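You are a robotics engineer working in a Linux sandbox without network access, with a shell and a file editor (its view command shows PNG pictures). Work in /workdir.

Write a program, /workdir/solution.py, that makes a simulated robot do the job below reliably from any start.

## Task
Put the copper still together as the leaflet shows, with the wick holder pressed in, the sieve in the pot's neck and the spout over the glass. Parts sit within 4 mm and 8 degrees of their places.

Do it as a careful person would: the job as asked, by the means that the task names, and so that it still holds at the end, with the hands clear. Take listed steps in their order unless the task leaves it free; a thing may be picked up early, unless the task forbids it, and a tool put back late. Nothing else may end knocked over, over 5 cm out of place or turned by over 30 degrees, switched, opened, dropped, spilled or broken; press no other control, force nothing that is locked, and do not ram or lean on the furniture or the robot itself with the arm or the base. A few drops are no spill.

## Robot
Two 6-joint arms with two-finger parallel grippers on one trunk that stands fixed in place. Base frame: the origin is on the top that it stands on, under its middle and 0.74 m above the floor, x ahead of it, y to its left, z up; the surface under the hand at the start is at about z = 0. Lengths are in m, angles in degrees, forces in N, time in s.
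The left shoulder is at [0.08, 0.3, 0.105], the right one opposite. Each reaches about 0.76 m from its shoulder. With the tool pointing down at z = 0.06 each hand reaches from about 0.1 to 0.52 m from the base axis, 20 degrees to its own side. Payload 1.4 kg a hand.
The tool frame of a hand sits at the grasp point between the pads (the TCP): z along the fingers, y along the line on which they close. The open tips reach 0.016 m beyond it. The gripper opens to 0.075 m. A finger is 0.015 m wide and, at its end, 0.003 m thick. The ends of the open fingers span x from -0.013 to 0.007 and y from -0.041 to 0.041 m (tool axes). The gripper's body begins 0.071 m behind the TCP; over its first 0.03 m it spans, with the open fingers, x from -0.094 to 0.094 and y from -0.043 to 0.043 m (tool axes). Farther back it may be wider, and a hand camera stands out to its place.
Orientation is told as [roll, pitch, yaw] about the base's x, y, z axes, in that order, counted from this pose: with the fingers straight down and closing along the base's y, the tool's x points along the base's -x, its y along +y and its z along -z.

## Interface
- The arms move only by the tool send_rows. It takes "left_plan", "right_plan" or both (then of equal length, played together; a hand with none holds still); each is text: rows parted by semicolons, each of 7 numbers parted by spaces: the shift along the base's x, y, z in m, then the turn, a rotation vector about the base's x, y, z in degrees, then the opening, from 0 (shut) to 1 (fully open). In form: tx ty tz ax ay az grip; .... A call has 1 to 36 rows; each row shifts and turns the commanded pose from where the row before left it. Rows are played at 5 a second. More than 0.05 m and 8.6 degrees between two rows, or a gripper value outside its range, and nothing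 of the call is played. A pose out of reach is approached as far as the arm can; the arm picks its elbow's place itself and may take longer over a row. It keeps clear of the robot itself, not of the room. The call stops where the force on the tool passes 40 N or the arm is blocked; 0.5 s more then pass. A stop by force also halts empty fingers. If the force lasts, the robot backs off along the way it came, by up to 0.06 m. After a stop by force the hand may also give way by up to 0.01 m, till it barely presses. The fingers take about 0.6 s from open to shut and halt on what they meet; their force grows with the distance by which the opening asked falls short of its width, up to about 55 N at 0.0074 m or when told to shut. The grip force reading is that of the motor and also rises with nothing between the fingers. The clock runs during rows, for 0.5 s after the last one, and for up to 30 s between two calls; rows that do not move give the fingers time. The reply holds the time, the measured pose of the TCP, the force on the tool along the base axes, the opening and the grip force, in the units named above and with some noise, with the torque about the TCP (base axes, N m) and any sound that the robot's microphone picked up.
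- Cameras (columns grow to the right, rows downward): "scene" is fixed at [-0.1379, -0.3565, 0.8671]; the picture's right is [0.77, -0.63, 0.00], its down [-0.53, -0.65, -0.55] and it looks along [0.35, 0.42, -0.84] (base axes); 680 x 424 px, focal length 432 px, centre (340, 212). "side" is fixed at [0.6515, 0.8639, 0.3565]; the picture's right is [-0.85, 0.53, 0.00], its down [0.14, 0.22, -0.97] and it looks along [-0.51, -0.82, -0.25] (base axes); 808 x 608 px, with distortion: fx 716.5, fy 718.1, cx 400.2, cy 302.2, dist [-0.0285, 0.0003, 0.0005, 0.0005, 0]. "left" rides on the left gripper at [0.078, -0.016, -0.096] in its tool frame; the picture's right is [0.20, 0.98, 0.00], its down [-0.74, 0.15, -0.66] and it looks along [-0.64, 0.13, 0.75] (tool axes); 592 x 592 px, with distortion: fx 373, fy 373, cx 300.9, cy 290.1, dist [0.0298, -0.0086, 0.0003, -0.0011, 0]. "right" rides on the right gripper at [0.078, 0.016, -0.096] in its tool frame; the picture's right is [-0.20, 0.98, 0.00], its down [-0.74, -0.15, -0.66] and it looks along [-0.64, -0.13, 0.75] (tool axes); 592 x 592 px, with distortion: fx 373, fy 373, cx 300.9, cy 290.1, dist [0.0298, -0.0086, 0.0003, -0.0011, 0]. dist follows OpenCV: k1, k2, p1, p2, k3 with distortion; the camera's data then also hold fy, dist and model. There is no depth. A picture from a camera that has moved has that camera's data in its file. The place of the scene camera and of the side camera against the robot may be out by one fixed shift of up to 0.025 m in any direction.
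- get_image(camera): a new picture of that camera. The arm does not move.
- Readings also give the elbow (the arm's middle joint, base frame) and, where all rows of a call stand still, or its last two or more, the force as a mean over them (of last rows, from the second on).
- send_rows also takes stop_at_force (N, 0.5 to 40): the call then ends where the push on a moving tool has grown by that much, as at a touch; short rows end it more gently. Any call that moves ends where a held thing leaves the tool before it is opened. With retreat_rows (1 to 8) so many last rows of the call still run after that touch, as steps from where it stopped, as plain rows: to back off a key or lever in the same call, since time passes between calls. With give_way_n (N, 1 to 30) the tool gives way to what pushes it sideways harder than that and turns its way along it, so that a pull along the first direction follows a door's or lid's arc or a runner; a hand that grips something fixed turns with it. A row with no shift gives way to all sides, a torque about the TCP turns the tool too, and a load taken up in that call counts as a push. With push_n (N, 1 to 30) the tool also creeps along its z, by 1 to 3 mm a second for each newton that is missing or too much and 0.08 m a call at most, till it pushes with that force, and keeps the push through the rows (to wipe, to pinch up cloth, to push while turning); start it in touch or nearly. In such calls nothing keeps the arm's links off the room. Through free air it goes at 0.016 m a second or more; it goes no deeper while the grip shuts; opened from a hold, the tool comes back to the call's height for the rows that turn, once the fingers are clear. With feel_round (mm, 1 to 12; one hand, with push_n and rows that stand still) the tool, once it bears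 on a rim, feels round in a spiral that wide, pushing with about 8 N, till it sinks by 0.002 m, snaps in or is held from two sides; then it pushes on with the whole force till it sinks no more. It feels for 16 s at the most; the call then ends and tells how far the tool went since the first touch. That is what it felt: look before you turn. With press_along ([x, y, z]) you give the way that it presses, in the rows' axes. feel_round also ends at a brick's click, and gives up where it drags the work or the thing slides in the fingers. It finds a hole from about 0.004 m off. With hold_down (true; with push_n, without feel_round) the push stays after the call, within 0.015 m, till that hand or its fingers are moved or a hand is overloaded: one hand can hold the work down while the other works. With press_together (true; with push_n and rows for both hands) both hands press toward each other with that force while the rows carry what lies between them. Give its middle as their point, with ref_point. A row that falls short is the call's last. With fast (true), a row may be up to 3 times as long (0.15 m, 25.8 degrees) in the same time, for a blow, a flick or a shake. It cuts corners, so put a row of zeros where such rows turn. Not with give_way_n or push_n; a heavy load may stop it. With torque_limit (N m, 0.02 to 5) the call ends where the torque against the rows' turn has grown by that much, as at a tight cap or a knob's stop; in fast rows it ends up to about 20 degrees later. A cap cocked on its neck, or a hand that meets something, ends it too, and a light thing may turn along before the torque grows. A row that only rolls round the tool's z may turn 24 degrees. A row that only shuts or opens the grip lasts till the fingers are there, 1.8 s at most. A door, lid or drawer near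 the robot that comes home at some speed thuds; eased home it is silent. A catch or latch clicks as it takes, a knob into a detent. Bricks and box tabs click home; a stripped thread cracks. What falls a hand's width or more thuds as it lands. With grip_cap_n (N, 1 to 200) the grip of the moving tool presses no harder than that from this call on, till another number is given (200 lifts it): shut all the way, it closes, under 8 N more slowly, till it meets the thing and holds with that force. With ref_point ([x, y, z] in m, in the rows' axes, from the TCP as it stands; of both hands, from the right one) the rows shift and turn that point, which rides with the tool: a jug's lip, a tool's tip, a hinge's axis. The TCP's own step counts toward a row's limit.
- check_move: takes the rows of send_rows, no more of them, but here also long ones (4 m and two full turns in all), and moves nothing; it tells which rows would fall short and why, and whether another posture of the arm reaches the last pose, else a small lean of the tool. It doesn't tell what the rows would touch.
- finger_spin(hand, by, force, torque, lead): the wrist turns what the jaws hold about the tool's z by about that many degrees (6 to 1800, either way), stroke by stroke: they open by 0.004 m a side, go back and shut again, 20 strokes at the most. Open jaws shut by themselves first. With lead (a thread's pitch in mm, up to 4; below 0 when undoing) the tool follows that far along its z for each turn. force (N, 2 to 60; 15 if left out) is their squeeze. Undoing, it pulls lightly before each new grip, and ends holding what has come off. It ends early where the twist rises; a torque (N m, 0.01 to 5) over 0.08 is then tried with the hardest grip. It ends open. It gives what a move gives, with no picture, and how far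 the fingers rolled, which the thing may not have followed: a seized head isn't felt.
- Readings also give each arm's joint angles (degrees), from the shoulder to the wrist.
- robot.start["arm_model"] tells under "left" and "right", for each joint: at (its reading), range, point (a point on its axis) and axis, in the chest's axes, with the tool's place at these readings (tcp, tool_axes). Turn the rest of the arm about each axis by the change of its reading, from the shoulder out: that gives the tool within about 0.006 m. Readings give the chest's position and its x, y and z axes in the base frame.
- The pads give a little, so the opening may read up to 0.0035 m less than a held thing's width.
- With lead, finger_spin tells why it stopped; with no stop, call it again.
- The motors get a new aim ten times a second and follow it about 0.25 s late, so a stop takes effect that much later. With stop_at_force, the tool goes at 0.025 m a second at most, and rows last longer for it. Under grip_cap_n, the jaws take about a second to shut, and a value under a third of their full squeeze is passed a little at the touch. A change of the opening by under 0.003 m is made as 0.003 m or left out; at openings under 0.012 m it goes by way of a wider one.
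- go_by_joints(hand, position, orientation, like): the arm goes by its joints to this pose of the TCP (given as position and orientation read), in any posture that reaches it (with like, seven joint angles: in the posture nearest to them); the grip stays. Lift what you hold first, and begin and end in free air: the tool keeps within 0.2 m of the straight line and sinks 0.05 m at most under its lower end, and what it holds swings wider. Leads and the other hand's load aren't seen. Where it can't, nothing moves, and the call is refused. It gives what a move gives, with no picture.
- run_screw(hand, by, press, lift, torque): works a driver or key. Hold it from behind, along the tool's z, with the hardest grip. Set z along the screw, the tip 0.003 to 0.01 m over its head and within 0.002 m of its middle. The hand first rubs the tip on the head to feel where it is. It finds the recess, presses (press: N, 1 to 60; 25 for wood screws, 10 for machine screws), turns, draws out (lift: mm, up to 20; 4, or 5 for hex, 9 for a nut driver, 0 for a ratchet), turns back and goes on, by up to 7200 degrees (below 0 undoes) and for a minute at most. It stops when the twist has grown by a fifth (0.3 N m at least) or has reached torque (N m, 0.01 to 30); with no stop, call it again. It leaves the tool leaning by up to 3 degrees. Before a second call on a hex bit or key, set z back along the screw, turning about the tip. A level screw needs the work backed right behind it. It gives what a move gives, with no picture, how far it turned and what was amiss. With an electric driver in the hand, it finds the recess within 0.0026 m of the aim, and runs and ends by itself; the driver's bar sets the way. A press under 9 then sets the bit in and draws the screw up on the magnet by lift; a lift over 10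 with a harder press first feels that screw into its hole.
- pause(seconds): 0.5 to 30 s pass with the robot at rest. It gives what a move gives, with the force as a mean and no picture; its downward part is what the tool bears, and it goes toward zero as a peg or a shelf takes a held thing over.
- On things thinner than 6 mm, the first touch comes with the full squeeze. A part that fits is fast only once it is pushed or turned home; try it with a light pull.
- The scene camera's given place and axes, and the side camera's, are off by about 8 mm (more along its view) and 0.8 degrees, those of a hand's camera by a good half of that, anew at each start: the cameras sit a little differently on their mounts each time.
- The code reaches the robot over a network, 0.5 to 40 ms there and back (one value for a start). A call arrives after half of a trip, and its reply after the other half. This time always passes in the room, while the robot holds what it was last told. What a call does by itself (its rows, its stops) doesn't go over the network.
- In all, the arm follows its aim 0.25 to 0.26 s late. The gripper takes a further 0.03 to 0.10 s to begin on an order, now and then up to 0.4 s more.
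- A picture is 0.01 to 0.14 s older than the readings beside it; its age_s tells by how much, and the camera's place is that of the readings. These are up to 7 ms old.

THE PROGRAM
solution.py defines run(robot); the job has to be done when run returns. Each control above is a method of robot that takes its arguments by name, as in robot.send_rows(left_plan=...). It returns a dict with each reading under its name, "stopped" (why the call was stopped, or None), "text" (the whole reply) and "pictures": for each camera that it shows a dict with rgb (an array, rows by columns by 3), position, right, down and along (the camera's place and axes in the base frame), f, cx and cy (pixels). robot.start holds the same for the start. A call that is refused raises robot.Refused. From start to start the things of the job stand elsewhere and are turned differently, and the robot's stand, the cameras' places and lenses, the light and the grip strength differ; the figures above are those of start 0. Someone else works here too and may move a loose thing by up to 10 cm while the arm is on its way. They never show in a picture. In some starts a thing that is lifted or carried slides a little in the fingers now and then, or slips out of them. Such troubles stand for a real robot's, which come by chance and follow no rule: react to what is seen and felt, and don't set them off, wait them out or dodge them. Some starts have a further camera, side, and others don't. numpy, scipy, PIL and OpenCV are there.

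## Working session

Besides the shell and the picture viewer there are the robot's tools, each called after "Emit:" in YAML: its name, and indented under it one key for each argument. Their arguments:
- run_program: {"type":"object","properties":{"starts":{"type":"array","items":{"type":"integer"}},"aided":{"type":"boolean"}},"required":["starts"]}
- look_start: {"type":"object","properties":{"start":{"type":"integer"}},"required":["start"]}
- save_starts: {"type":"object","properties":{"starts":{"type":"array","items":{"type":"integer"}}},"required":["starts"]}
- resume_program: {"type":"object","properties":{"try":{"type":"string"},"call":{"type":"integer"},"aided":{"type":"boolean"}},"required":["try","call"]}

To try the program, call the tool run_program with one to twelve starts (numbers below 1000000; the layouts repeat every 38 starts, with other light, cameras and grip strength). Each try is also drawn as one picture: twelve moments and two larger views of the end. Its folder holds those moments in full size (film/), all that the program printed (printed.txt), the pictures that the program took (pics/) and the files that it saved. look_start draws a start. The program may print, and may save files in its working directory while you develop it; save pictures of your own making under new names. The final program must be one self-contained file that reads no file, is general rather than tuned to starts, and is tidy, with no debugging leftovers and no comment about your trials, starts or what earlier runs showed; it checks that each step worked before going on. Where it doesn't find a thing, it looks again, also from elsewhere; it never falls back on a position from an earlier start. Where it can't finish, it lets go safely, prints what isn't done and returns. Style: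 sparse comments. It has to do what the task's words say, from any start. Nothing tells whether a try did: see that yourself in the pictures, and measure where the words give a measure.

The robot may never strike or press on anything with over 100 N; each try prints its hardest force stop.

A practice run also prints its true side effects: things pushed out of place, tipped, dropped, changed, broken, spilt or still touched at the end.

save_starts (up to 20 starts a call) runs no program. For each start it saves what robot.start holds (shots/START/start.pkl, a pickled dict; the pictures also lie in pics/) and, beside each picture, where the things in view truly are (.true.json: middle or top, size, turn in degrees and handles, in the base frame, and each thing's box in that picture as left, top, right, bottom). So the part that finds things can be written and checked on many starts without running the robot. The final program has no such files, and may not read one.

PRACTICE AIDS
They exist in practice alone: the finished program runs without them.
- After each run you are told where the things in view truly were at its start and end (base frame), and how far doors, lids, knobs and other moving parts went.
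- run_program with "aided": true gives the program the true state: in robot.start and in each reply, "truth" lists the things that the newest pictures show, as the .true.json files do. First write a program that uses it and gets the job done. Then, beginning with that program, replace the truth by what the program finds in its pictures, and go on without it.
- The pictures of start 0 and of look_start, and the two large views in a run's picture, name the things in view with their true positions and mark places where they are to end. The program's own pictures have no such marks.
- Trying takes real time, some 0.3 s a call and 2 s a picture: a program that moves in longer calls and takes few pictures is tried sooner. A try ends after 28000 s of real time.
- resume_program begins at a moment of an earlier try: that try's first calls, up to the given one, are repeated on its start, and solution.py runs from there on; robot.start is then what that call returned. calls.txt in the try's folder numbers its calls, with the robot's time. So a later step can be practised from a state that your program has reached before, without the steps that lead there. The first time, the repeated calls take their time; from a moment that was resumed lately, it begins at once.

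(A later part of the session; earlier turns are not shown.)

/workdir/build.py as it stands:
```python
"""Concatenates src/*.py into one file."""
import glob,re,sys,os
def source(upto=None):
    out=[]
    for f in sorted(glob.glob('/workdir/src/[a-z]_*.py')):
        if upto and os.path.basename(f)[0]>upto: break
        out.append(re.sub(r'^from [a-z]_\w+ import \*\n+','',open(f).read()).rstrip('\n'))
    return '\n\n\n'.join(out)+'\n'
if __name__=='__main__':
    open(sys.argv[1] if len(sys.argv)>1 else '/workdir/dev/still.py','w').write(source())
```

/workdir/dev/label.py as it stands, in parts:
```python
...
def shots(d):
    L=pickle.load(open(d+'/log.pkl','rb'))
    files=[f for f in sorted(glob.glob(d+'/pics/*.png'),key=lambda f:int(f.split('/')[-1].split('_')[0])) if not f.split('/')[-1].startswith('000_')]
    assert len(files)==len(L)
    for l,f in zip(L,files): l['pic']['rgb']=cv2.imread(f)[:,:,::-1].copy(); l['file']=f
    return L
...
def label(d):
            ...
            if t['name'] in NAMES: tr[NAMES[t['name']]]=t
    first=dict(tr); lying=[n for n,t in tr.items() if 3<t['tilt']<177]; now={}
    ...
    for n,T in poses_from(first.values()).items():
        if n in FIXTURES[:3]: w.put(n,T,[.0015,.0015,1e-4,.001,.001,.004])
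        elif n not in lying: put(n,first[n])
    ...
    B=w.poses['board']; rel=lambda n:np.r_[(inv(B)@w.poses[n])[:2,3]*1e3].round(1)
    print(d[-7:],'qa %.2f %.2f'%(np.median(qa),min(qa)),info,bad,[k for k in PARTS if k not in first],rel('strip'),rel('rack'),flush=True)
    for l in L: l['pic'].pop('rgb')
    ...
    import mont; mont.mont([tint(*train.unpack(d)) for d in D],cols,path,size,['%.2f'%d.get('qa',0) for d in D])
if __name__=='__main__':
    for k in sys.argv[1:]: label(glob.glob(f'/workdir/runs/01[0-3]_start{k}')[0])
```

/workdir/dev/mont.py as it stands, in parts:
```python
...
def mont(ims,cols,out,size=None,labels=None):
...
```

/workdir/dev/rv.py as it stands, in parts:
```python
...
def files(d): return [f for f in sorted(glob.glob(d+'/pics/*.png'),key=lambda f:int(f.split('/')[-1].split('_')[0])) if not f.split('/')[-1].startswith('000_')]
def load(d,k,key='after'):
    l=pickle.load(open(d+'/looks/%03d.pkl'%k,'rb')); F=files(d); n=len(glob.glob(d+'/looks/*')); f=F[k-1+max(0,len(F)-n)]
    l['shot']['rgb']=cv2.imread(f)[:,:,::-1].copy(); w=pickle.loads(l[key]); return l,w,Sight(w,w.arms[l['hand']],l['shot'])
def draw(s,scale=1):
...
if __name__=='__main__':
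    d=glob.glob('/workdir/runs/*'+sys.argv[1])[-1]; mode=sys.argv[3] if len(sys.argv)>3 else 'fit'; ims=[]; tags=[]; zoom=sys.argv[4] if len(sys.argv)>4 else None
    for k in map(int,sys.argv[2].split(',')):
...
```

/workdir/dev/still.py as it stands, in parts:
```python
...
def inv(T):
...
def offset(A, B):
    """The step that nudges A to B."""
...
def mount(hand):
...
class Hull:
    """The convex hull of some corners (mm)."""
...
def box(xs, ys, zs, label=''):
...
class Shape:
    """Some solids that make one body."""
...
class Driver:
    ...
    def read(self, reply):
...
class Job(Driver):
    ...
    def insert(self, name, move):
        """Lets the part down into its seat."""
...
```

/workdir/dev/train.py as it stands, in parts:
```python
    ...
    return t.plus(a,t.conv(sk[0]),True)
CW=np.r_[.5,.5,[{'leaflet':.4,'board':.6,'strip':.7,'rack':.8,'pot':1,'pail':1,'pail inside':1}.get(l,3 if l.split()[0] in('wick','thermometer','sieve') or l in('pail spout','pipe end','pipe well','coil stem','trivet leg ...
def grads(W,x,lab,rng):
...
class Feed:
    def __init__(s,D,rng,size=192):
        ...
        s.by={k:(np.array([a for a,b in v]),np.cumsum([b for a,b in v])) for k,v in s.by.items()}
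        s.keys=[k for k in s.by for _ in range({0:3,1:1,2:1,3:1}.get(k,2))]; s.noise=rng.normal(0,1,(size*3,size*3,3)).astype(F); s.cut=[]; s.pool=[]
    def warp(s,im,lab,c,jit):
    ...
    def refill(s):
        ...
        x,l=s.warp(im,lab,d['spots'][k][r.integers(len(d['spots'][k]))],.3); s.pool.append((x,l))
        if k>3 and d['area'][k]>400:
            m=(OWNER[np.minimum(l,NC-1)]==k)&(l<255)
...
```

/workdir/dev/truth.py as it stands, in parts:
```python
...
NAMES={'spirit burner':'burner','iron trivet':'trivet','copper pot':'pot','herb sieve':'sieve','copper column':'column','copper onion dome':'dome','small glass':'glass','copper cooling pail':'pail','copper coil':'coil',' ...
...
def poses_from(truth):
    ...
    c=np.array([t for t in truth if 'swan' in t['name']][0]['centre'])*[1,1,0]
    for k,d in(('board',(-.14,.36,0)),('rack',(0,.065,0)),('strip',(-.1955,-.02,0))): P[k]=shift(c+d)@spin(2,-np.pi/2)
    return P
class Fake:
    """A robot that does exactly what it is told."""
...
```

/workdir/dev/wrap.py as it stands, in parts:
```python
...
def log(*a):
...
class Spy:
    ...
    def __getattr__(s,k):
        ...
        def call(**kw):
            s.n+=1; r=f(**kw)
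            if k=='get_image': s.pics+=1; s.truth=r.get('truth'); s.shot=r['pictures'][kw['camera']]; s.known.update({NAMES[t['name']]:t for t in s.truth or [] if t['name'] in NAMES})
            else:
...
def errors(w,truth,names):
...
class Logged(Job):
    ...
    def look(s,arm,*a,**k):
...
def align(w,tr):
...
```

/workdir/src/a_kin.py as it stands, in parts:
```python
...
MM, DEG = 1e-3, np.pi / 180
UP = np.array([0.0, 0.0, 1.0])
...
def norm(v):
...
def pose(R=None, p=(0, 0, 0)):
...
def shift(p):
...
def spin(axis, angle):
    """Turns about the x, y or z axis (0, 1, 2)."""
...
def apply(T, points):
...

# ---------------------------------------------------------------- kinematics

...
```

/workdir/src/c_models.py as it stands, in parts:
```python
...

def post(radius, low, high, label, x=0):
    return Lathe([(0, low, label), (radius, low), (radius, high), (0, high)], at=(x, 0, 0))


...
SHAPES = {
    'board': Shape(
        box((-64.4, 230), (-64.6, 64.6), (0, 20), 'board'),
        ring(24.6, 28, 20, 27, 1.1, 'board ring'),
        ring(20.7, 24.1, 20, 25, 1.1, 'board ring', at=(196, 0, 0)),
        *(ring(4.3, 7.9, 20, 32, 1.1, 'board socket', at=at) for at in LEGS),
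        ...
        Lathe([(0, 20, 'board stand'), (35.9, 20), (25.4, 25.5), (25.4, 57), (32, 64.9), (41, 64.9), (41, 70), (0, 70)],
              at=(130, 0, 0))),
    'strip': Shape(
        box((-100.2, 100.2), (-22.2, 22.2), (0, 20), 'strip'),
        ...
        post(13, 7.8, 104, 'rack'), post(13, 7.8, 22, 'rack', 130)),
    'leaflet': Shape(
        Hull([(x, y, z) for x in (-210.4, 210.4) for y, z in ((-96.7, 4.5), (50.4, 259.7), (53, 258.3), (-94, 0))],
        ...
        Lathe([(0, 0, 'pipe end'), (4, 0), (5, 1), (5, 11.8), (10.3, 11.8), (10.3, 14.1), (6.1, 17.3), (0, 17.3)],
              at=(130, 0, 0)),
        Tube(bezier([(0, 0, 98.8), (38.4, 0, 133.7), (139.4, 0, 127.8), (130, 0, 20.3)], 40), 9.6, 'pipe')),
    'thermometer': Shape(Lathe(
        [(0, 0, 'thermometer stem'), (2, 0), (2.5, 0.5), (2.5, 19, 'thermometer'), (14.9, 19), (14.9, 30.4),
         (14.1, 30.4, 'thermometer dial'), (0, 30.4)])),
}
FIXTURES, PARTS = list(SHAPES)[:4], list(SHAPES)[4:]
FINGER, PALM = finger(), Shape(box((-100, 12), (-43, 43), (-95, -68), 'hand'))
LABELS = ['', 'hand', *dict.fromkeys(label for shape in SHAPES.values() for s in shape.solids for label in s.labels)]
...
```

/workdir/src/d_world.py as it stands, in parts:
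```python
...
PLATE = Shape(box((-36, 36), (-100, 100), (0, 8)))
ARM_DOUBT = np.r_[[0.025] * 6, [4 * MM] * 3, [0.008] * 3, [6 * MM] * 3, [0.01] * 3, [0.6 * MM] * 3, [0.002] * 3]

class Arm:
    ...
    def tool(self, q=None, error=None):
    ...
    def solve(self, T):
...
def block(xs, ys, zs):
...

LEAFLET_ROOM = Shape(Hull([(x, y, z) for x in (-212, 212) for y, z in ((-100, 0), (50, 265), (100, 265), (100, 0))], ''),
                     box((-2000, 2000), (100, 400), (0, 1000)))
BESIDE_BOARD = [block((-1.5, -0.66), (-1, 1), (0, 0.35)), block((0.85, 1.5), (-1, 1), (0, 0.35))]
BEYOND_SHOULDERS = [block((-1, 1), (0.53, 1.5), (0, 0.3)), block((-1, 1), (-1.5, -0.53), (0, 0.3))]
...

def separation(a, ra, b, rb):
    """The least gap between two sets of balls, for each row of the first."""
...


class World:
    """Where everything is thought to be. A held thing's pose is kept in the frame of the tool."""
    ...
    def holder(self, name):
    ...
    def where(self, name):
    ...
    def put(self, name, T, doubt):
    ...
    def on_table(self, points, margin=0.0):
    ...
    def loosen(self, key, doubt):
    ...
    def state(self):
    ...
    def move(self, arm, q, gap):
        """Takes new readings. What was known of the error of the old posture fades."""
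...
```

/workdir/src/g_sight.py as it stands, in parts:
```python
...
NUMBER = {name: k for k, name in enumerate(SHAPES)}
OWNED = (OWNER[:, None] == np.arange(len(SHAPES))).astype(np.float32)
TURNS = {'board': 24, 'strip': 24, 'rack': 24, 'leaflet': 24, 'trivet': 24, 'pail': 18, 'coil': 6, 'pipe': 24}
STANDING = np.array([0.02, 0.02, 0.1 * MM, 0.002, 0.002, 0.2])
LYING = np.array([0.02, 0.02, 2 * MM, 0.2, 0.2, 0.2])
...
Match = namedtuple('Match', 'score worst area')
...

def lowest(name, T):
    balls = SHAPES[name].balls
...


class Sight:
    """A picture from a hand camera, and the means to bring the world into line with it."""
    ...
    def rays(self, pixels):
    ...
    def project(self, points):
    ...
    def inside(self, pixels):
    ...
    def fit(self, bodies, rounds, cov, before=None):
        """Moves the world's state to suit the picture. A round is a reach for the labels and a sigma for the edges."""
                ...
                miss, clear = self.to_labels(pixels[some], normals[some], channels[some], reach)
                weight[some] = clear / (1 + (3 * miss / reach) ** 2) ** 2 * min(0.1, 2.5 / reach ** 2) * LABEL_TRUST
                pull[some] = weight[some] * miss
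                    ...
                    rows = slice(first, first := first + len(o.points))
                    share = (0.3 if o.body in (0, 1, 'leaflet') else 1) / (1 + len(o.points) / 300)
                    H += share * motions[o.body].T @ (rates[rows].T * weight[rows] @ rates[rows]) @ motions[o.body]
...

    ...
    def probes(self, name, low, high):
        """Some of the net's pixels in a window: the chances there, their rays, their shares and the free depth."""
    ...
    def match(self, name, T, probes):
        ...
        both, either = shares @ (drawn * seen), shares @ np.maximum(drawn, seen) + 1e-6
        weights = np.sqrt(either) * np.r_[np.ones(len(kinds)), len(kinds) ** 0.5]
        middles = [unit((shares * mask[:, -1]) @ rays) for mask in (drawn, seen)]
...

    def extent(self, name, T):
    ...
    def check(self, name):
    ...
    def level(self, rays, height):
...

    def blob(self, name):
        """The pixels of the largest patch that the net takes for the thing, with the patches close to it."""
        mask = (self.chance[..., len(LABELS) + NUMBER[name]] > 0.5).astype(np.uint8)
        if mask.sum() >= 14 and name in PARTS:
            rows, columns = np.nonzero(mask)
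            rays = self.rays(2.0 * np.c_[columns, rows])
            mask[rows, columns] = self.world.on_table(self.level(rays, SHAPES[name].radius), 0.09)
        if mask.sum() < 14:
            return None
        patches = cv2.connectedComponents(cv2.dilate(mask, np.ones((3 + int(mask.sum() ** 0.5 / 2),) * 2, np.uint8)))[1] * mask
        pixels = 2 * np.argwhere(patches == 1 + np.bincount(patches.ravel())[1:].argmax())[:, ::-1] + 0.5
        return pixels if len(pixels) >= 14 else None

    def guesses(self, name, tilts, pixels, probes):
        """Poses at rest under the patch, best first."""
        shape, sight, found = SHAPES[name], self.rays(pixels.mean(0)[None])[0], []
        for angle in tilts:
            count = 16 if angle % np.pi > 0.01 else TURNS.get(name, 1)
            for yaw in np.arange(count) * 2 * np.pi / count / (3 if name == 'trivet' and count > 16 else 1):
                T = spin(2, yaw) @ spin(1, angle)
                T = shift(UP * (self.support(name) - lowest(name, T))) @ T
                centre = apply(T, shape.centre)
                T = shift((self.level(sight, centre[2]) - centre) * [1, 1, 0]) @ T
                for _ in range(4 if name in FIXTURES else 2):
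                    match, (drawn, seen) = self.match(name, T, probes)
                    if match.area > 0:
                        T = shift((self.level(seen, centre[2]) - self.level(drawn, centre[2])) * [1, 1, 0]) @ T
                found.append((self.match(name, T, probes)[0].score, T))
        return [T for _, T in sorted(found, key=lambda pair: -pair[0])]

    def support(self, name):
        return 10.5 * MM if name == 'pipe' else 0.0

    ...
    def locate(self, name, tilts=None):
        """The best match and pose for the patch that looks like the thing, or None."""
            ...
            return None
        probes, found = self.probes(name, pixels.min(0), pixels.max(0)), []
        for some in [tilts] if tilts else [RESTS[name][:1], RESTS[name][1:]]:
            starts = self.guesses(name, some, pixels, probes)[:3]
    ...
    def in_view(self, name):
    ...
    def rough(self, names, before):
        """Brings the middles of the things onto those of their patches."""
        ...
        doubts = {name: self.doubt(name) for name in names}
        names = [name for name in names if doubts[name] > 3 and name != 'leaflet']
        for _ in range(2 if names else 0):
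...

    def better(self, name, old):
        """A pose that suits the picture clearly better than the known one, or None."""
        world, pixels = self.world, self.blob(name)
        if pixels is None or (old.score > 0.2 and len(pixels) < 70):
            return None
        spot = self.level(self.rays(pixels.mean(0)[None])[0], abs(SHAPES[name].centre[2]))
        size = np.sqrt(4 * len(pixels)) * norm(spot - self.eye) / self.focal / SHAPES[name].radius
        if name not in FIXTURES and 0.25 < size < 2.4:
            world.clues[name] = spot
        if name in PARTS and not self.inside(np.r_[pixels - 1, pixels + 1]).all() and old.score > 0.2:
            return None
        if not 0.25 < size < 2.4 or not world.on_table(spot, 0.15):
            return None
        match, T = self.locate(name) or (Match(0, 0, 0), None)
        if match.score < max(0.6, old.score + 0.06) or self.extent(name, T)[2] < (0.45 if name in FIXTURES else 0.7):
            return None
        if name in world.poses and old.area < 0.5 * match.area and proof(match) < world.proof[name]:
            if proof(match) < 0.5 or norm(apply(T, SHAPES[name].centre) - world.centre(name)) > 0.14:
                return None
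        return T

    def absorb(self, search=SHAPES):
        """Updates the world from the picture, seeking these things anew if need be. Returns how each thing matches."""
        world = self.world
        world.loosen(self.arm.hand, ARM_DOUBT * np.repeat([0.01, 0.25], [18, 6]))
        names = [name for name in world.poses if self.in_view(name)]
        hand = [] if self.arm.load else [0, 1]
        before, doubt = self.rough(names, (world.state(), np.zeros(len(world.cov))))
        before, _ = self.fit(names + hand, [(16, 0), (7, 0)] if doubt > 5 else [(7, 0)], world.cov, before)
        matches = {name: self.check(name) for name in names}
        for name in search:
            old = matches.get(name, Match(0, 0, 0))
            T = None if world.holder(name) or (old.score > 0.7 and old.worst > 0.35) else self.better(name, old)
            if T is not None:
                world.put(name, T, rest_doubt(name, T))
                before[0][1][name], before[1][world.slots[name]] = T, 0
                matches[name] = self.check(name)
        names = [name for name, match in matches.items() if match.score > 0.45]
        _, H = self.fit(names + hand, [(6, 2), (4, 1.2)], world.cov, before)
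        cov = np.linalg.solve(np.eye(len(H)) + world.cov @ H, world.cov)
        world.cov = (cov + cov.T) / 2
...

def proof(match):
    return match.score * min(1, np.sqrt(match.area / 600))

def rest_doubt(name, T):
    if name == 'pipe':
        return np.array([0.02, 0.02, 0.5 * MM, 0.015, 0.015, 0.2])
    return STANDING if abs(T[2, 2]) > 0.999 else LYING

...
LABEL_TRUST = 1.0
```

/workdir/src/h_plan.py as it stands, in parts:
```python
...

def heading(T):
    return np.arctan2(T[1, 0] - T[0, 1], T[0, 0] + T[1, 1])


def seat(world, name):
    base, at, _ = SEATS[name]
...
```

View /workdir/tmp/a.jpg

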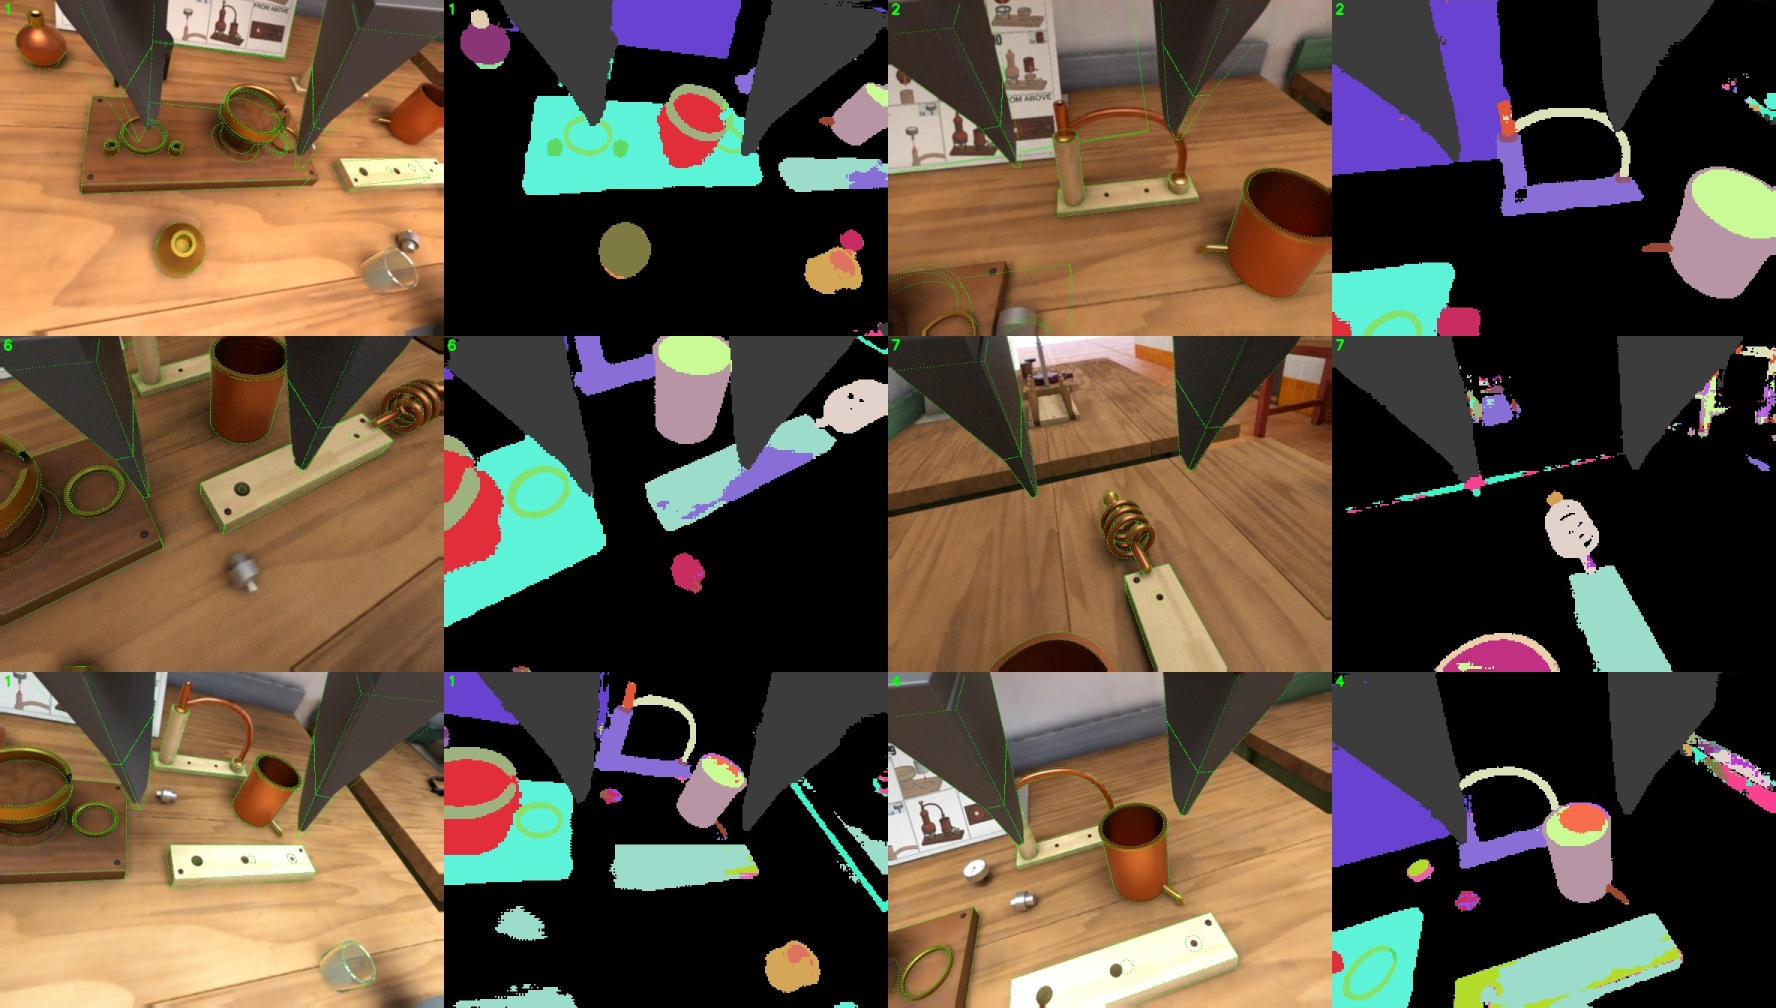

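```bash
cd /workdir; pkill -f label.py; python3 - <<'EOF'
s=open('src/c_models.py').read()
a=s.index("              at=(130, 0, 0))),\n    'strip'"); b=s.index("    'leaflet': Shape(")
s=s[:a]+"""              at=(130, 0, 0)),
        box((280.2, 480.6), (-77.5, -33.1), (0, 20), 'board strip'),
        box((275.6, 445.8), (122, 158.2), (0, 7.8), 'board rack'),
        post(13, 7.8, 104, 'board rack', (295.7, 140.1, 0)), post(13, 7.8, 22, 'board rack', (425.7, 140.1, 0))),
"""+s[b:]
s=s.replace("def post(radius, low, high, label, x=0):","def post(radius, low, high, label, at):").replace("at=(x, 0, 0))","at=at)")
s=s.replace("FIXTURES, PARTS = list(SHAPES)[:4], list(SHAPES)[4:]","FIXTURES, PARTS = list(SHAPES)[:2], list(SHAPES)[2:]")
open('src/c_models.py','w').write(s)

s=open('src/d_world.py').read()
a=s.index("LEAFLET_ROOM = "); b=s.index("def separation(")
s=s[:a]+"""LEAFLET_ROOM = Shape(Hull([(x, y, z) for x in (-214, 214) for y, z in ((-102, 0), (48, 268), (100, 268), (100, 0))], ''))
ROUND_TABLE = [block((-1.5, -0.66), (-1, 1), (0, 0.35)), block((0.85, 1.5), (-1, 1), (0, 0.35)),
               block((-1.5, 1.5), (0.39, 1), (0, 1))]
BEYOND_SHOULDERS = [block((-1, 1), (0.53, 1.5), (0, 0.3)), block((-1, 1), (-1.5, -0.53), (0, 0.3))]
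AHEAD = Shape(Hull([(x, y, z) for y in (-900, 900) for x, z in ((390, 0), (540, 270), (900, 270), (900, 0))], ''),
              box((590, 900), (-900, 900), (0, 1000)))


"""+s[b:]
s=s.replace("BESIDE_BOARD","ROUND_TABLE")
open('src/d_world.py','w').write(s)

s=open('src/g_sight.py').read()
s=s.replace("TURNS = {'board': 24, 'strip': 24, 'rack': 24, 'leaflet': 24, 'trivet': 24, 'pail': 18, 'coil': 6, 'pipe': 24}\n",
"TURNS = {'board': 36, 'trivet': 24, 'pail': 18, 'coil': 6, 'pipe': 24}\nSTAND = [LABELS.index('board rim'), LABELS.index('board stand')]\n")
s=s.replace("weights = np.sqrt(either) * np.r_[np.ones(len(kinds)), len(kinds) ** 0.5]","weights = np.sqrt(either) * np.r_[np.ones(len(kinds)), len(kinds)]")
a=s.index("    def blob(self, name):"); b=s.index("    def support(self, name):")
s=s[:a]+'''    def blob(self, name):
        """The pixels of the largest patch that the net takes for the thing, or for the board's stand."""
        mask = (self.chance[..., STAND if name == 'board' else [len(LABELS) + NUMBER[name]]].sum(-1) > 0.5).astype(np.uint8)
        rows, columns = np.nonzero(mask)
        mask[rows, columns] = self.world.on_table(self.level(self.rays(2.0 * np.c_[columns, rows]), bulk(name)[1]), 0.12)
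        if mask.sum() < 14:
            return None
        patches = cv2.connectedComponents(cv2.dilate(mask, np.ones((3 + int(mask.sum() ** 0.5 / 2),) * 2, np.uint8)))[1] * mask
        pixels = 2 * np.argwhere(patches == 1 + np.bincount(patches.ravel())[1:].argmax())[:, ::-1] + 0.5
        return pixels if len(pixels) >= 14 else None

    def guesses(self, name, tilts, pixels, probes):
        """Poses at rest under the patch, best first."""
        sight, found = self.rays(pixels.mean(0)[None])[0], []
        for angle in tilts:
            count = 16 if angle % np.pi > 0.01 else TURNS.get(name, 1)
            yaws = np.arange(count) * 2 * np.pi / count / (3 if name == 'trivet' and count > 16 else 1)
            for yaw in heading(self.world.where('board')) + np.array([-0.15, 0, 0.15]) if name == 'leaflet' else yaws:
                T = spin(2, yaw) @ spin(1, angle)
                T = shift(UP * (self.support(name) - lowest(name, T))) @ T
                centre = apply(T, bulk(name)[0])
                T = shift((self.level(sight, centre[2]) - centre) * [1, 1, 0]) @ T
                for _ in range({'board': 0, 'leaflet': 5}.get(name, 2)):
                    match, (drawn, seen) = self.match(name, T, probes)
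                    if match.area > 0:
                        T = shift((self.level(seen, centre[2]) - self.level(drawn, centre[2])) * [1, 1, 0]) @ T
                found.append((self.match(name, T, probes)[0].score, T))
        return [T for _, T in sorted(found, key=lambda pair: -pair[0])]

'''+s[b:]
s=s.replace('''def lowest(name, T):''','''def bulk(name):
    """The middle and the radius of what the thing is recognised by."""
    return (np.array([0.13, 0, 0.055]), 0.05) if name == 'board' else (SHAPES[name].centre, SHAPES[name].radius)


def lowest(name, T):''')
s=s.replace("self.level(self.rays(2.0 * np.c_[columns, rows]), bulk(name)[1]), 0.12)","self.level(self.rays(2.0 * np.c_[columns, rows]), bulk(name)[0][2]),\n                                                  0.3 if name in FIXTURES else 0.1)")
s=s.replace("        probes, found = self.probes(name, pixels.min(0), pixels.max(0)), []\n","        window = (0 * self.size, self.size) if name in FIXTURES else (pixels.min(0), pixels.max(0))\n        probes, found = self.probes(name, *window), []\n")
a=s.index("    def better(self, name, old):"); b=s.index("def proof(match):")
s=s[:a]+'''    def better(self, name, old):
        """A pose that suits the picture clearly better than the known one, or None."""
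        world, pixels, (centre, radius) = self.world, self.blob(name), bulk(name)
        if pixels is None or (old.score > 0.2 and len(pixels) < 70) or (name == 'leaflet' and 'board' not in world.poses):
            return None
        spot = self.level(self.rays(pixels.mean(0)[None])[0], centre[2])
        if not 0.25 < np.sqrt(4 * len(pixels)) * norm(spot - self.eye) / self.focal / radius < 2.4:
            return None
        world.clues[name] = spot
        if name in PARTS and not self.inside(np.r_[pixels - 1, pixels + 1]).all() and old.score > 0.2:
            return None
        match, T = self.locate(name) or (Match(0, 0, 0), None)
        if match.score < max(0.6, old.score + 0.06) or not self.framed(name, T):
            return None
        if name in world.poses and old.area < 0.5 * match.area and proof(match) < world.proof[name]:
            if proof(match) < 0.5 or norm(apply(T, SHAPES[name].centre) - world.centre(name)) > 0.14:
                return None
        return T

    def framed(self, name, T):
        """Whether the picture holds enough of the thing to tell its pose."""
        if name == 'leaflet':
            corners = SHAPES[name].solids[0].corners
            return self.inside(self.project(apply(T, corners[corners[:, 2] == 0]))).all()
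        return self.extent(name, T)[2] > 0.7

    def absorb(self, search=SHAPES):
        """Updates the world from the picture, seeking these things anew if need be. Returns how each thing matches."""
        world = self.world
        world.loosen(self.arm.hand, ARM_DOUBT * np.repeat([0.01, 0.25], [18, 6]))
        names = [name for name in world.poses if self.in_view(name)]
        hand, before = [] if self.arm.load else [0, 1], (world.state(), np.zeros(len(world.cov)))
        if world.cov.diagonal()[world.slots[self.arm.hand][6]] > (2 * MM) ** 2:
            before, _ = self.fit(hand, [(40, 0), (20, 0), (8, 0)], world.cov, before)
        before, doubt = self.rough(names, before)
        before, _ = self.fit(names + hand, [(30, 0), (16, 0), (7, 0)][-1 - (doubt > 5) - (doubt > 15):], world.cov, before)
        matches, rounds = {name: self.check(name) for name in names}, [(6, 2), (4, 1.2)]
        for name in search:
            old = matches.get(name, Match(0, 0, 0))
            T = None if world.holder(name) or (old.score > 0.7 and old.worst > 0.35) else self.better(name, old)
            if T is not None:
                world.put(name, T, rest_doubt(name, T))
                before[0][1][name], before[1][world.slots[name]] = T, 0
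                matches[name], rounds = self.check(name), [(14, 0), (7, 0), *rounds[-2:]]
        names = [name for name, match in matches.items() if match.score > 0.45]
        _, H = self.fit(names + hand, rounds, world.cov, before)
        cov = np.linalg.solve(np.eye(len(H)) + world.cov @ H, world.cov)
        world.cov = (cov + cov.T) / 2
        for name in names:
            matches[name] = self.check(name)
            world.proof[name] = max(world.proof[name], proof(matches[name]))
            world.loosen(name, [0.08 * MM, 0.08 * MM, 0, 0, 0, 0.0003])
        return matches


'''+s[b:]
s=s.replace("names = [name for name in names if doubts[name] > 3 and name != 'leaflet']","names = [name for name in names if doubts[name] > 3 and name != 'leaflet']")
s=s.replace("share = (0.3 if o.body in (0, 1, 'leaflet') else 1) / (1 + len(o.points) / 300)","share = {0: 0.3, 1: 0.3, 'leaflet': 0.3, 'board': 2}.get(o.body, 1) / (1 + len(o.points) / 300)")
s=s.replace("def rest_doubt(name, T):\n","def rest_doubt(name, T):\n    if name == 'leaflet':\n        return np.array([0.03, 0.03, 2 * MM, 0.01, 0.01, 0.2])\n")
open('src/g_sight.py','w').write(s)

s=open('src/h_plan.py').read()
h='''def heading(T):
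    return np.arctan2(T[1, 0] - T[0, 1], T[0, 0] + T[1, 1])


'''
s=s.replace(h,''); open('src/h_plan.py','w').write(s)
s=open('src/a_kin.py').read()
s=s.replace("# ---------------------------------------------------------------- kinematics",h+"# ---------------------------------------------------------------- kinematics"); open('src/a_kin.py','w').write(s)

s=open('dev/truth.py').read()
s=s.replace("    for k,d in(('board',(-.14,.36,0)),('rack',(0,.065,0)),('strip',(-.1955,-.02,0))): P[k]=shift(c+d)@spin(2,-np.pi/2)","    P['board']=shift(c+(-.14,.3606,0))@spin(2,-np.pi/2)")
open('dev/truth.py','w').write(s)
s=open('dev/label.py').read()
s=s.replace("if n in FIXTURES[:3]:","if n=='board':").replace(",rel('strip'),rel('rack'),flush",",B[:2,3]*1e3,flush")
open('dev/label.py','w').write(s)
s=open('dev/train.py').read()
s=s.replace("{0:3,1:1,2:1,3:1}.get(k,2)","{0:4,1:1,3:4,13:3}.get(k,2)").replace("if k>3 and","if k>1 and").replace("'strip':.7,'rack':.8","'board strip':.6,'board rack':.7").replace("3 if l.split()[0] in('wick','thermometer','sieve')","5 if l in('wick tip','wick plug','thermometer stem') else 3 if l.split()[0] in('wick','thermometer','sieve')")
open('dev/train.py','w').write(s)
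EOF
python3 build.py; cd dev; python3 -c "
from truth import *
print(LABELS,list(SHAPES))"; (python3 label.py $(seq 38 75) > ../tmp/l1.log 2>&1 &)
cat > replay.py <<'EOF'
"""replay.py RUN[:count] ...: takes a run's pictures in again, from nothing"""
from wrap import *
import rv,sys
class Film:
    Refused=Exception
    def __init__(s): s.start=Fake().start
    def get_image(s,camera): return {'pictures':{camera:s.shot}}
def frames(d):
    if os.path.exists(d+'/log.pkl'):
        import label
        for l in label.shots(d): yield l['hand'],l['q'],l['gap'],l['pic'],l['truth']
    else:
        for k,f in enumerate(rv.files(d)):
            l=pickle.load(open(d+'/looks/%03d.pkl'%(k+1),'rb')); w=pickle.loads(l['before']); l['shot']['rgb']=cv2.imread(f)[:,:,::-1].copy()
            yield l['hand'],{h:a.q for h,a in w.arms.items()},{h:a.gap for h,a in w.arms.items()},l['shot'],l['truth']
def replay(d,count,verbose=False):
    j=Job(Film()); w=j.world; known={}; ims=[]; t0=time.process_time()
    for k,(hand,q,gap,shot,truth) in enumerate(frames(d)):
        if k>=count: break
        for h,a in w.arms.items(): w.move(a,q[h],gap[h])
        j.robot.shot=shot; old=set(w.poses); m=j.look(w.arms[hand]); known.update({NAMES[t['name']]:t for t in truth or [] if t['name'] in NAMES})
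        if verbose:
            builtins.print(k+1,hand[0],' '.join('%s%s:%.2f/%d'%('+'*(n not in old),n[:4],v.score,v.area) for n,v in m.items() if v.area>50),'LOST' if old-set(w.poses) else '',old-set(w.poses) or '')
            if k<9: ims.append(rv.draw(Sight(w,w.arms[hand],shot))[::-1,::-1].copy())
    lf=known.get('leaflet')
    builtins.print(d[-11:],'%.0fs'%(time.process_time()-t0),'missing',[n for n in SHAPES if n not in w.poses],'off',align(w,known),'leaf',lf and 'leaflet' in w.poses and (1e3*(w.poses['leaflet'][:2,3]-lf['centre'][:2])).round(),'pipe',errors(w,known.values(),['pipe']),flush=True)
    if ims: rv.mont.mont(ims,3,'/workdir/tmp/a.jpg',(592,448))
if __name__=='__main__':
    for a in sys.argv[1:]:
        a,_,c=a.partition(':'); replay(glob.glob('/workdir/runs/*'+a)[-1],int(c or 99),len(sys.argv)==2)
EOF
python3 replay.py 020_start88:9
```

```text
['', 'hand', 'board', 'board ring', 'board socket', 'board rim', 'board stand', 'board strip', 'board rack', 'leaflet', 'burner', 'burner top', 'wick plug', 'wick', 'wick tip', 'trivet', 'trivet leg', 'pot', 'pot neck', 'pot inside', 'sieve', 'sieve knob', 'column foot', 'column', 'column inside', 'dome foot', 'dome', 'dome neck', 'glass', 'glass inside', 'pail', 'pail inside', 'pail spout', 'coil stem', 'coil', 'coil cup', 'pipe end', 'pipe well', 'pipe', 'thermometer stem', 'thermometer', 'thermometer dial'] ['board', 'leaflet', 'burner', 'wick', 'trivet', 'pot', 'sieve', 'column', 'dome', 'glass', 'pail', 'coil', 'pipe', 'thermometer']
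1 l +boar:0.80/42375 +leaf:0.93/11418 +burn:0.81/4071 +dome:0.88/3521  
2 r boar:0.39/32033 leaf:0.69/39985 +pail:0.91/19574 +pipe:0.74/3778  
3 l boar:0.78/26742 leaf:0.78/35133 dome:0.90/2949 +triv:0.67/3252 +pot:0.88/7486 +colu:0.94/7714  
4 r boar:0.16/7285 pail:0.81/16859 pipe:0.68/2769  
5 l pot:0.48/10231 colu:0.35/6274  
6 r boar:0.69/17651 dome:0.89/3022 triv:0.83/3214 pot:0.88/3997 colu:0.88/1538 +siev:0.81/812  
7 l boar:0.76/37673 leaf:0.73/51817 dome:0.92/8018 triv:0.75/5775 pail:0.76/1945  
8 r burn:0.37/4854 siev:0.81/1672  
9 r boar:0.78/21505 pail:0.88/7196 pipe:0.63/1671  
020_start88 9s missing ['wick', 'glass', 'coil', 'thermometer'] off burn 14/0 pot 4/0 siev 3/0 colu 4/0 leaf [ -1. -52.] pipe pipe[-11.2 -19.7  -0.2]/0.2(0.0)
```

View /workdir/tmp/a.jpg

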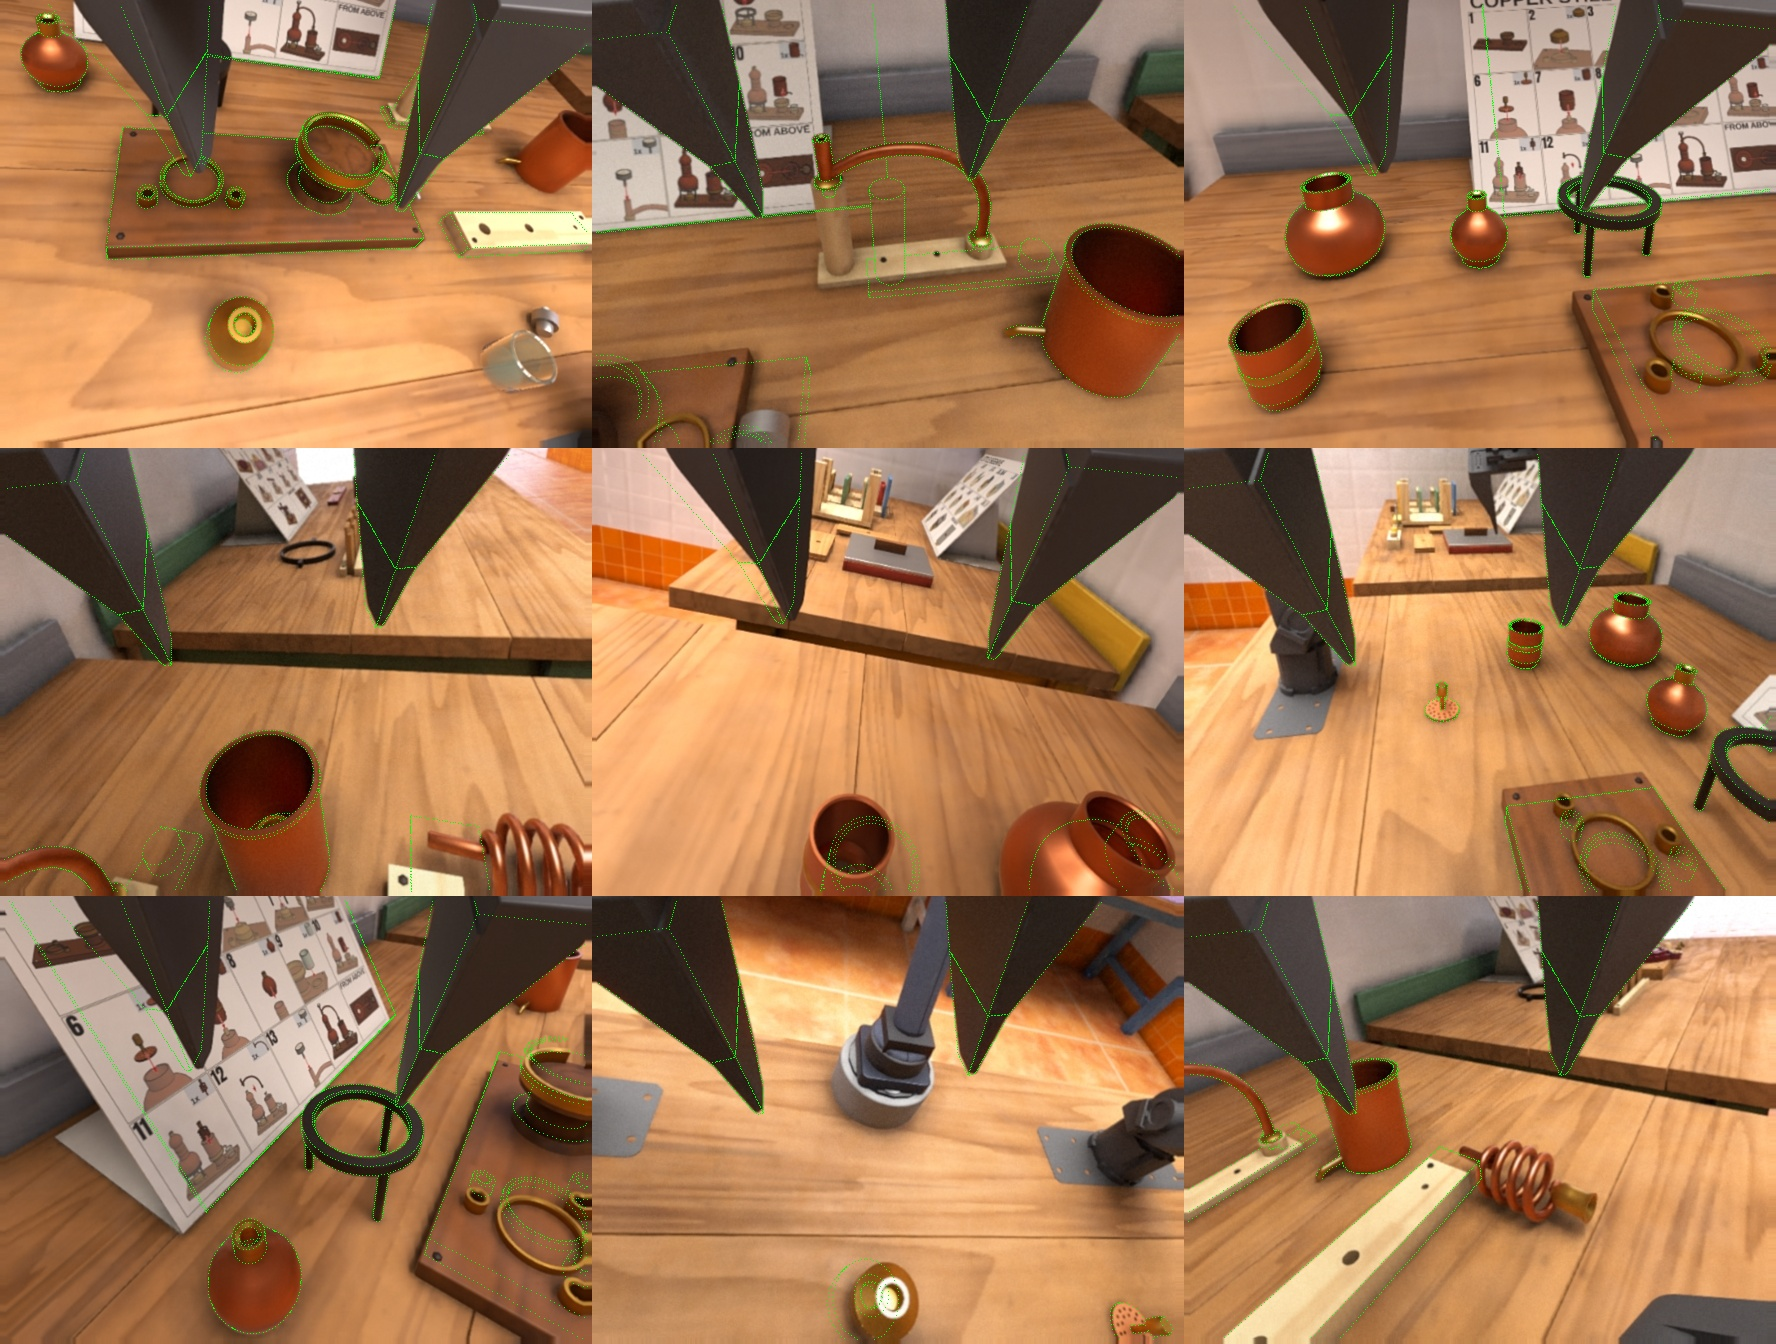

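```bash
cd /workdir/dev; cat > /tmp/x.py <<'EOF'
import sys; sys.path.insert(0,'/workdir/dev')
from wrap import *
for d in sorted(glob.glob('/workdir/runs/020*')):
    seen=set()
    for f in sorted(glob.glob(d+'/looks/*'))[:6]:
        l=pickle.load(open(f,'rb')); s=l['shot']
        if l['hand'] in seen: continue
        seen.add(l['hand'])
        class U(pickle.Unpickler): pass
        w=pickle.loads(l['before']); a=w.arms[l['hand']]; T=a.tool(error=0*a.error); C=pose(np.array([s['right'],s['down'],s['along']]).T,s['position'])
        print(d[-2:],l['hand'],offset(mount(a.hand),inv(T)@C)*[1e3,1e3,1e3,57,57,57],s['f'],s.get('fy'),s['cx'],s['cy'],s.get('dist'),s.get('model'),a.gap)
EOF
python3 /tmp/x.py; cut -c1-200 ../tmp/l1.log
```

```text
76 left [ 0.   0.2 -0.7  0.  -0.2  0. ] 373.0 373.0 300.9 290.1 [ 0. -0.  0. -0.  0.] radial 0.0751
76 right [ 0.5 -0.3  0.1 -0.   0.  -0.1] 373.0 373.0 300.9 290.1 [ 0. -0.  0. -0.  0.] radial 0.0751
77 left [ 0.7  0.2 -0.9 -0.  -0.1  0.1] 373.0 373.0 300.9 290.1 [ 0. -0.  0. -0.  0.] radial 0.075
77 right [ 0.9  0.1  0.1 -0.  -0.1 -0. ] 373.0 373.0 300.9 290.1 [ 0. -0.  0. -0.  0.] radial 0.075
78 left [-0.1 -0.5 -0.4  0.  -0.1 -0. ] 373.0 373.0 300.9 290.1 [ 0. -0.  0. -0.  0.] radial 0.075
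79 left [ 0.7  0.3 -0.8  0.   0.  -0.1] 373.0 373.0 300.9 290.1 [ 0. -0.  0. -0.  0.] radial 0.0749
79 right [ 0.9  0.1  0.  -0.1  0.1 -0.1] 373.0 373.0 300.9 290.1 [ 0. -0.  0. -0.  0.] radial 0.0749
83 left [ 0.7 -0.1 -0.8  0.   0.  -0. ] 373.0 373.0 300.9 290.1 [ 0. -0.  0. -0.  0.] radial 0.0749
83 right [ 0.2  0.6  0.5 -0.1 -0.1 -0. ] 373.0 373.0 300.9 290.1 [ 0. -0.  0. -0.  0.] radial 0.0749
88 left [ 0.3  0.2 -0.8 -0.  -0.1  0.1] 373.0 373.0 300.9 290.1 [ 0. -0.  0. -0.  0.] radial 0.075
88 right [ 0.4  0.9  0.1  0.  -0.1 -0.1] 373.0 373.0 300.9 290.1 [ 0. -0.  0. -0.  0.] radial 0.075
```

```bash
cd /workdir/dev; cat > /tmp/x.py <<'EOF'
import sys; sys.path.insert(0,'/workdir/dev')
from replay import *
ims=[]
for k,(hand,q,gap,shot,truth) in enumerate(frames('/workdir/runs/020_start88')):
    if k not in (0,2,4): continue
    w=World()
    for h,a in w.arms.items(): w.move(a,q[h],gap[h])
    s=Sight(w,w.arms[hand],shot); ims.append(rv.draw(s)[::-1,::-1].copy()); before=(w.state(),np.zeros(len(w.cov)))
    for r in [(40,0),(20,0),(8,0),(6,2)]:
        before,_=s.fit([0,1],[r],w.cov,before); print(k,r,s.arm.error[6:12]*[1e3,1e3,1e3,57,57,57])
    ims.append(rv.draw(s)[::-1,::-1].copy())
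rv.mont.mont(ims[:4],2,'/workdir/tmp/a.jpg',(592,448))
EOF
python3 /tmp/x.py; cut -c1-200 ../tmp/l1.log
```

```text
0 (40, 0) [ 0.9 -3.2 -1.8  0.1  0.  -0. ]
0 (20, 0) [ 0.5 -3.9 -1.4  0.1  0.   0. ]
0 (8, 0) [ 0.4 -4.5 -0.6  0.1  0.   0. ]
0 (6, 2) [ 0.6 -4.6 -1.4  0.2  0.  -0.1]
2 (40, 0) [ 0.6 -2.8 -1.5  0.1  0.   0. ]
2 (20, 0) [ 0.2 -3.6 -1.1  0.1  0.   0. ]
2 (8, 0) [ 0.3 -4.4 -0.5  0.1  0.   0. ]
2 (6, 2) [ 0.7 -4.6 -1.4  0.1  0.  -0.1]
4 (40, 0) [ 1.2 -3.4 -2.   0.1  0.  -0. ]
4 (20, 0) [ 0.7 -4.1 -1.9  0.1  0.   0. ]
4 (8, 0) [ 0.2 -4.4 -0.7  0.1  0.   0. ]
4 (6, 2) [ 0.6 -4.5 -1.7  0.2  0.  -0.1]
```

View /workdir/tmp/a.jpg

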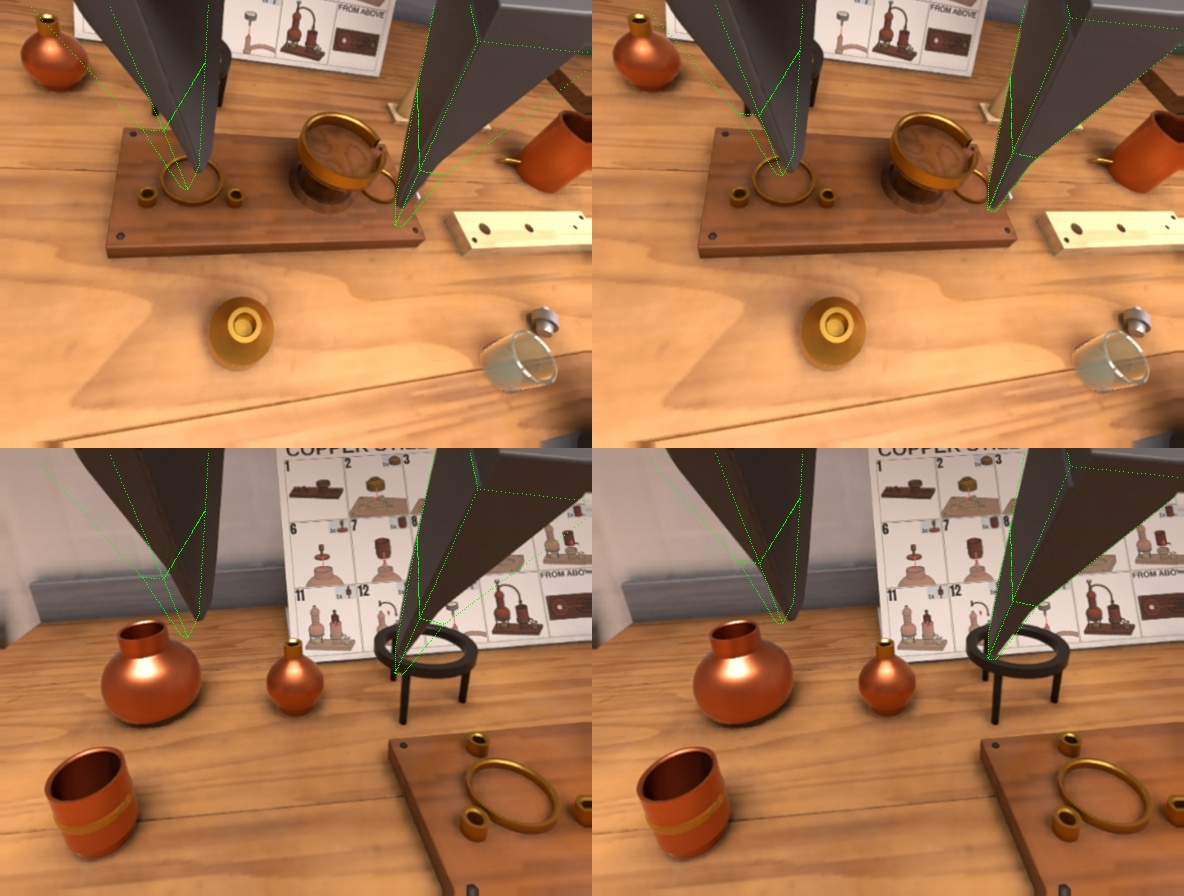

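```bash
cd /workdir/dev; cut -c1-200 ../tmp/l1.log; pgrep -f label.py; cat > /tmp/y.py <<'EOF'
import pickle,numpy as np
np.set_printoptions(precision=2,suppress=True,linewidth=200)
E=[]
for k in range(38,76):
    L=pickle.load(open(f'/workdir/data/fit{k}.pkl','rb'))
    for h in('left','right'): E.append([l['err'] for l in L if l['hand']==h][0])
E=np.array(E)*np.r_[[57.3]*6,[1e3]*3,[57.3]*3,[1e3]*3,[57.3]*3,[1e3]*3,[57.3]*3]
print(E.mean(0)); print(E.std(0)); print(abs(E).max(0))
EOF
python3 /tmp/y.py; cd ..; python3 - <<'EOF'
s=open('src/g_sight.py').read()
s=s.replace("clear / (1 + (3 * miss / reach) ** 2) ** 2 * min(0.1, 2.5 / reach ** 2) * LABEL_TRUST","clear / (1 + (miss / (0.6 * reach - 1.3)) ** 2) ** 2 * min(0.1, 0.5 / reach) * LABEL_TRUST")
open('src/g_sight.py','w').write(s)
s=open('src/d_world.py').read()
s=s.replace("[4 * MM] * 3, [0.008] * 3","[3.5 * MM, 3.5 * MM, 6 * MM], [0.008] * 3")
open('src/d_world.py','w').write(s)
EOF
python3 build.py; python3 /tmp/x.py | head -4
```

```text
5435
0 (40, 0) [  3.4  -4.1 -10.1   0.1   0.1  -0.1]
0 (20, 0) [  3.3  -4.1 -10.    0.1   0.1  -0.1]
0 (8, 0) [ 3.3 -4.1 -9.9  0.1  0.1 -0.2]
0 (6, 2) [ 3.3 -4.1 -9.8  0.2  0.  -0.3]Traceback (most recent call last):
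  File "/tmp/y.py", line 5, in <module>
    L=pickle.load(open(f'/workdir/data/fit{k}.pkl','rb'))
ModuleNotFoundError: No module named 'still'
```

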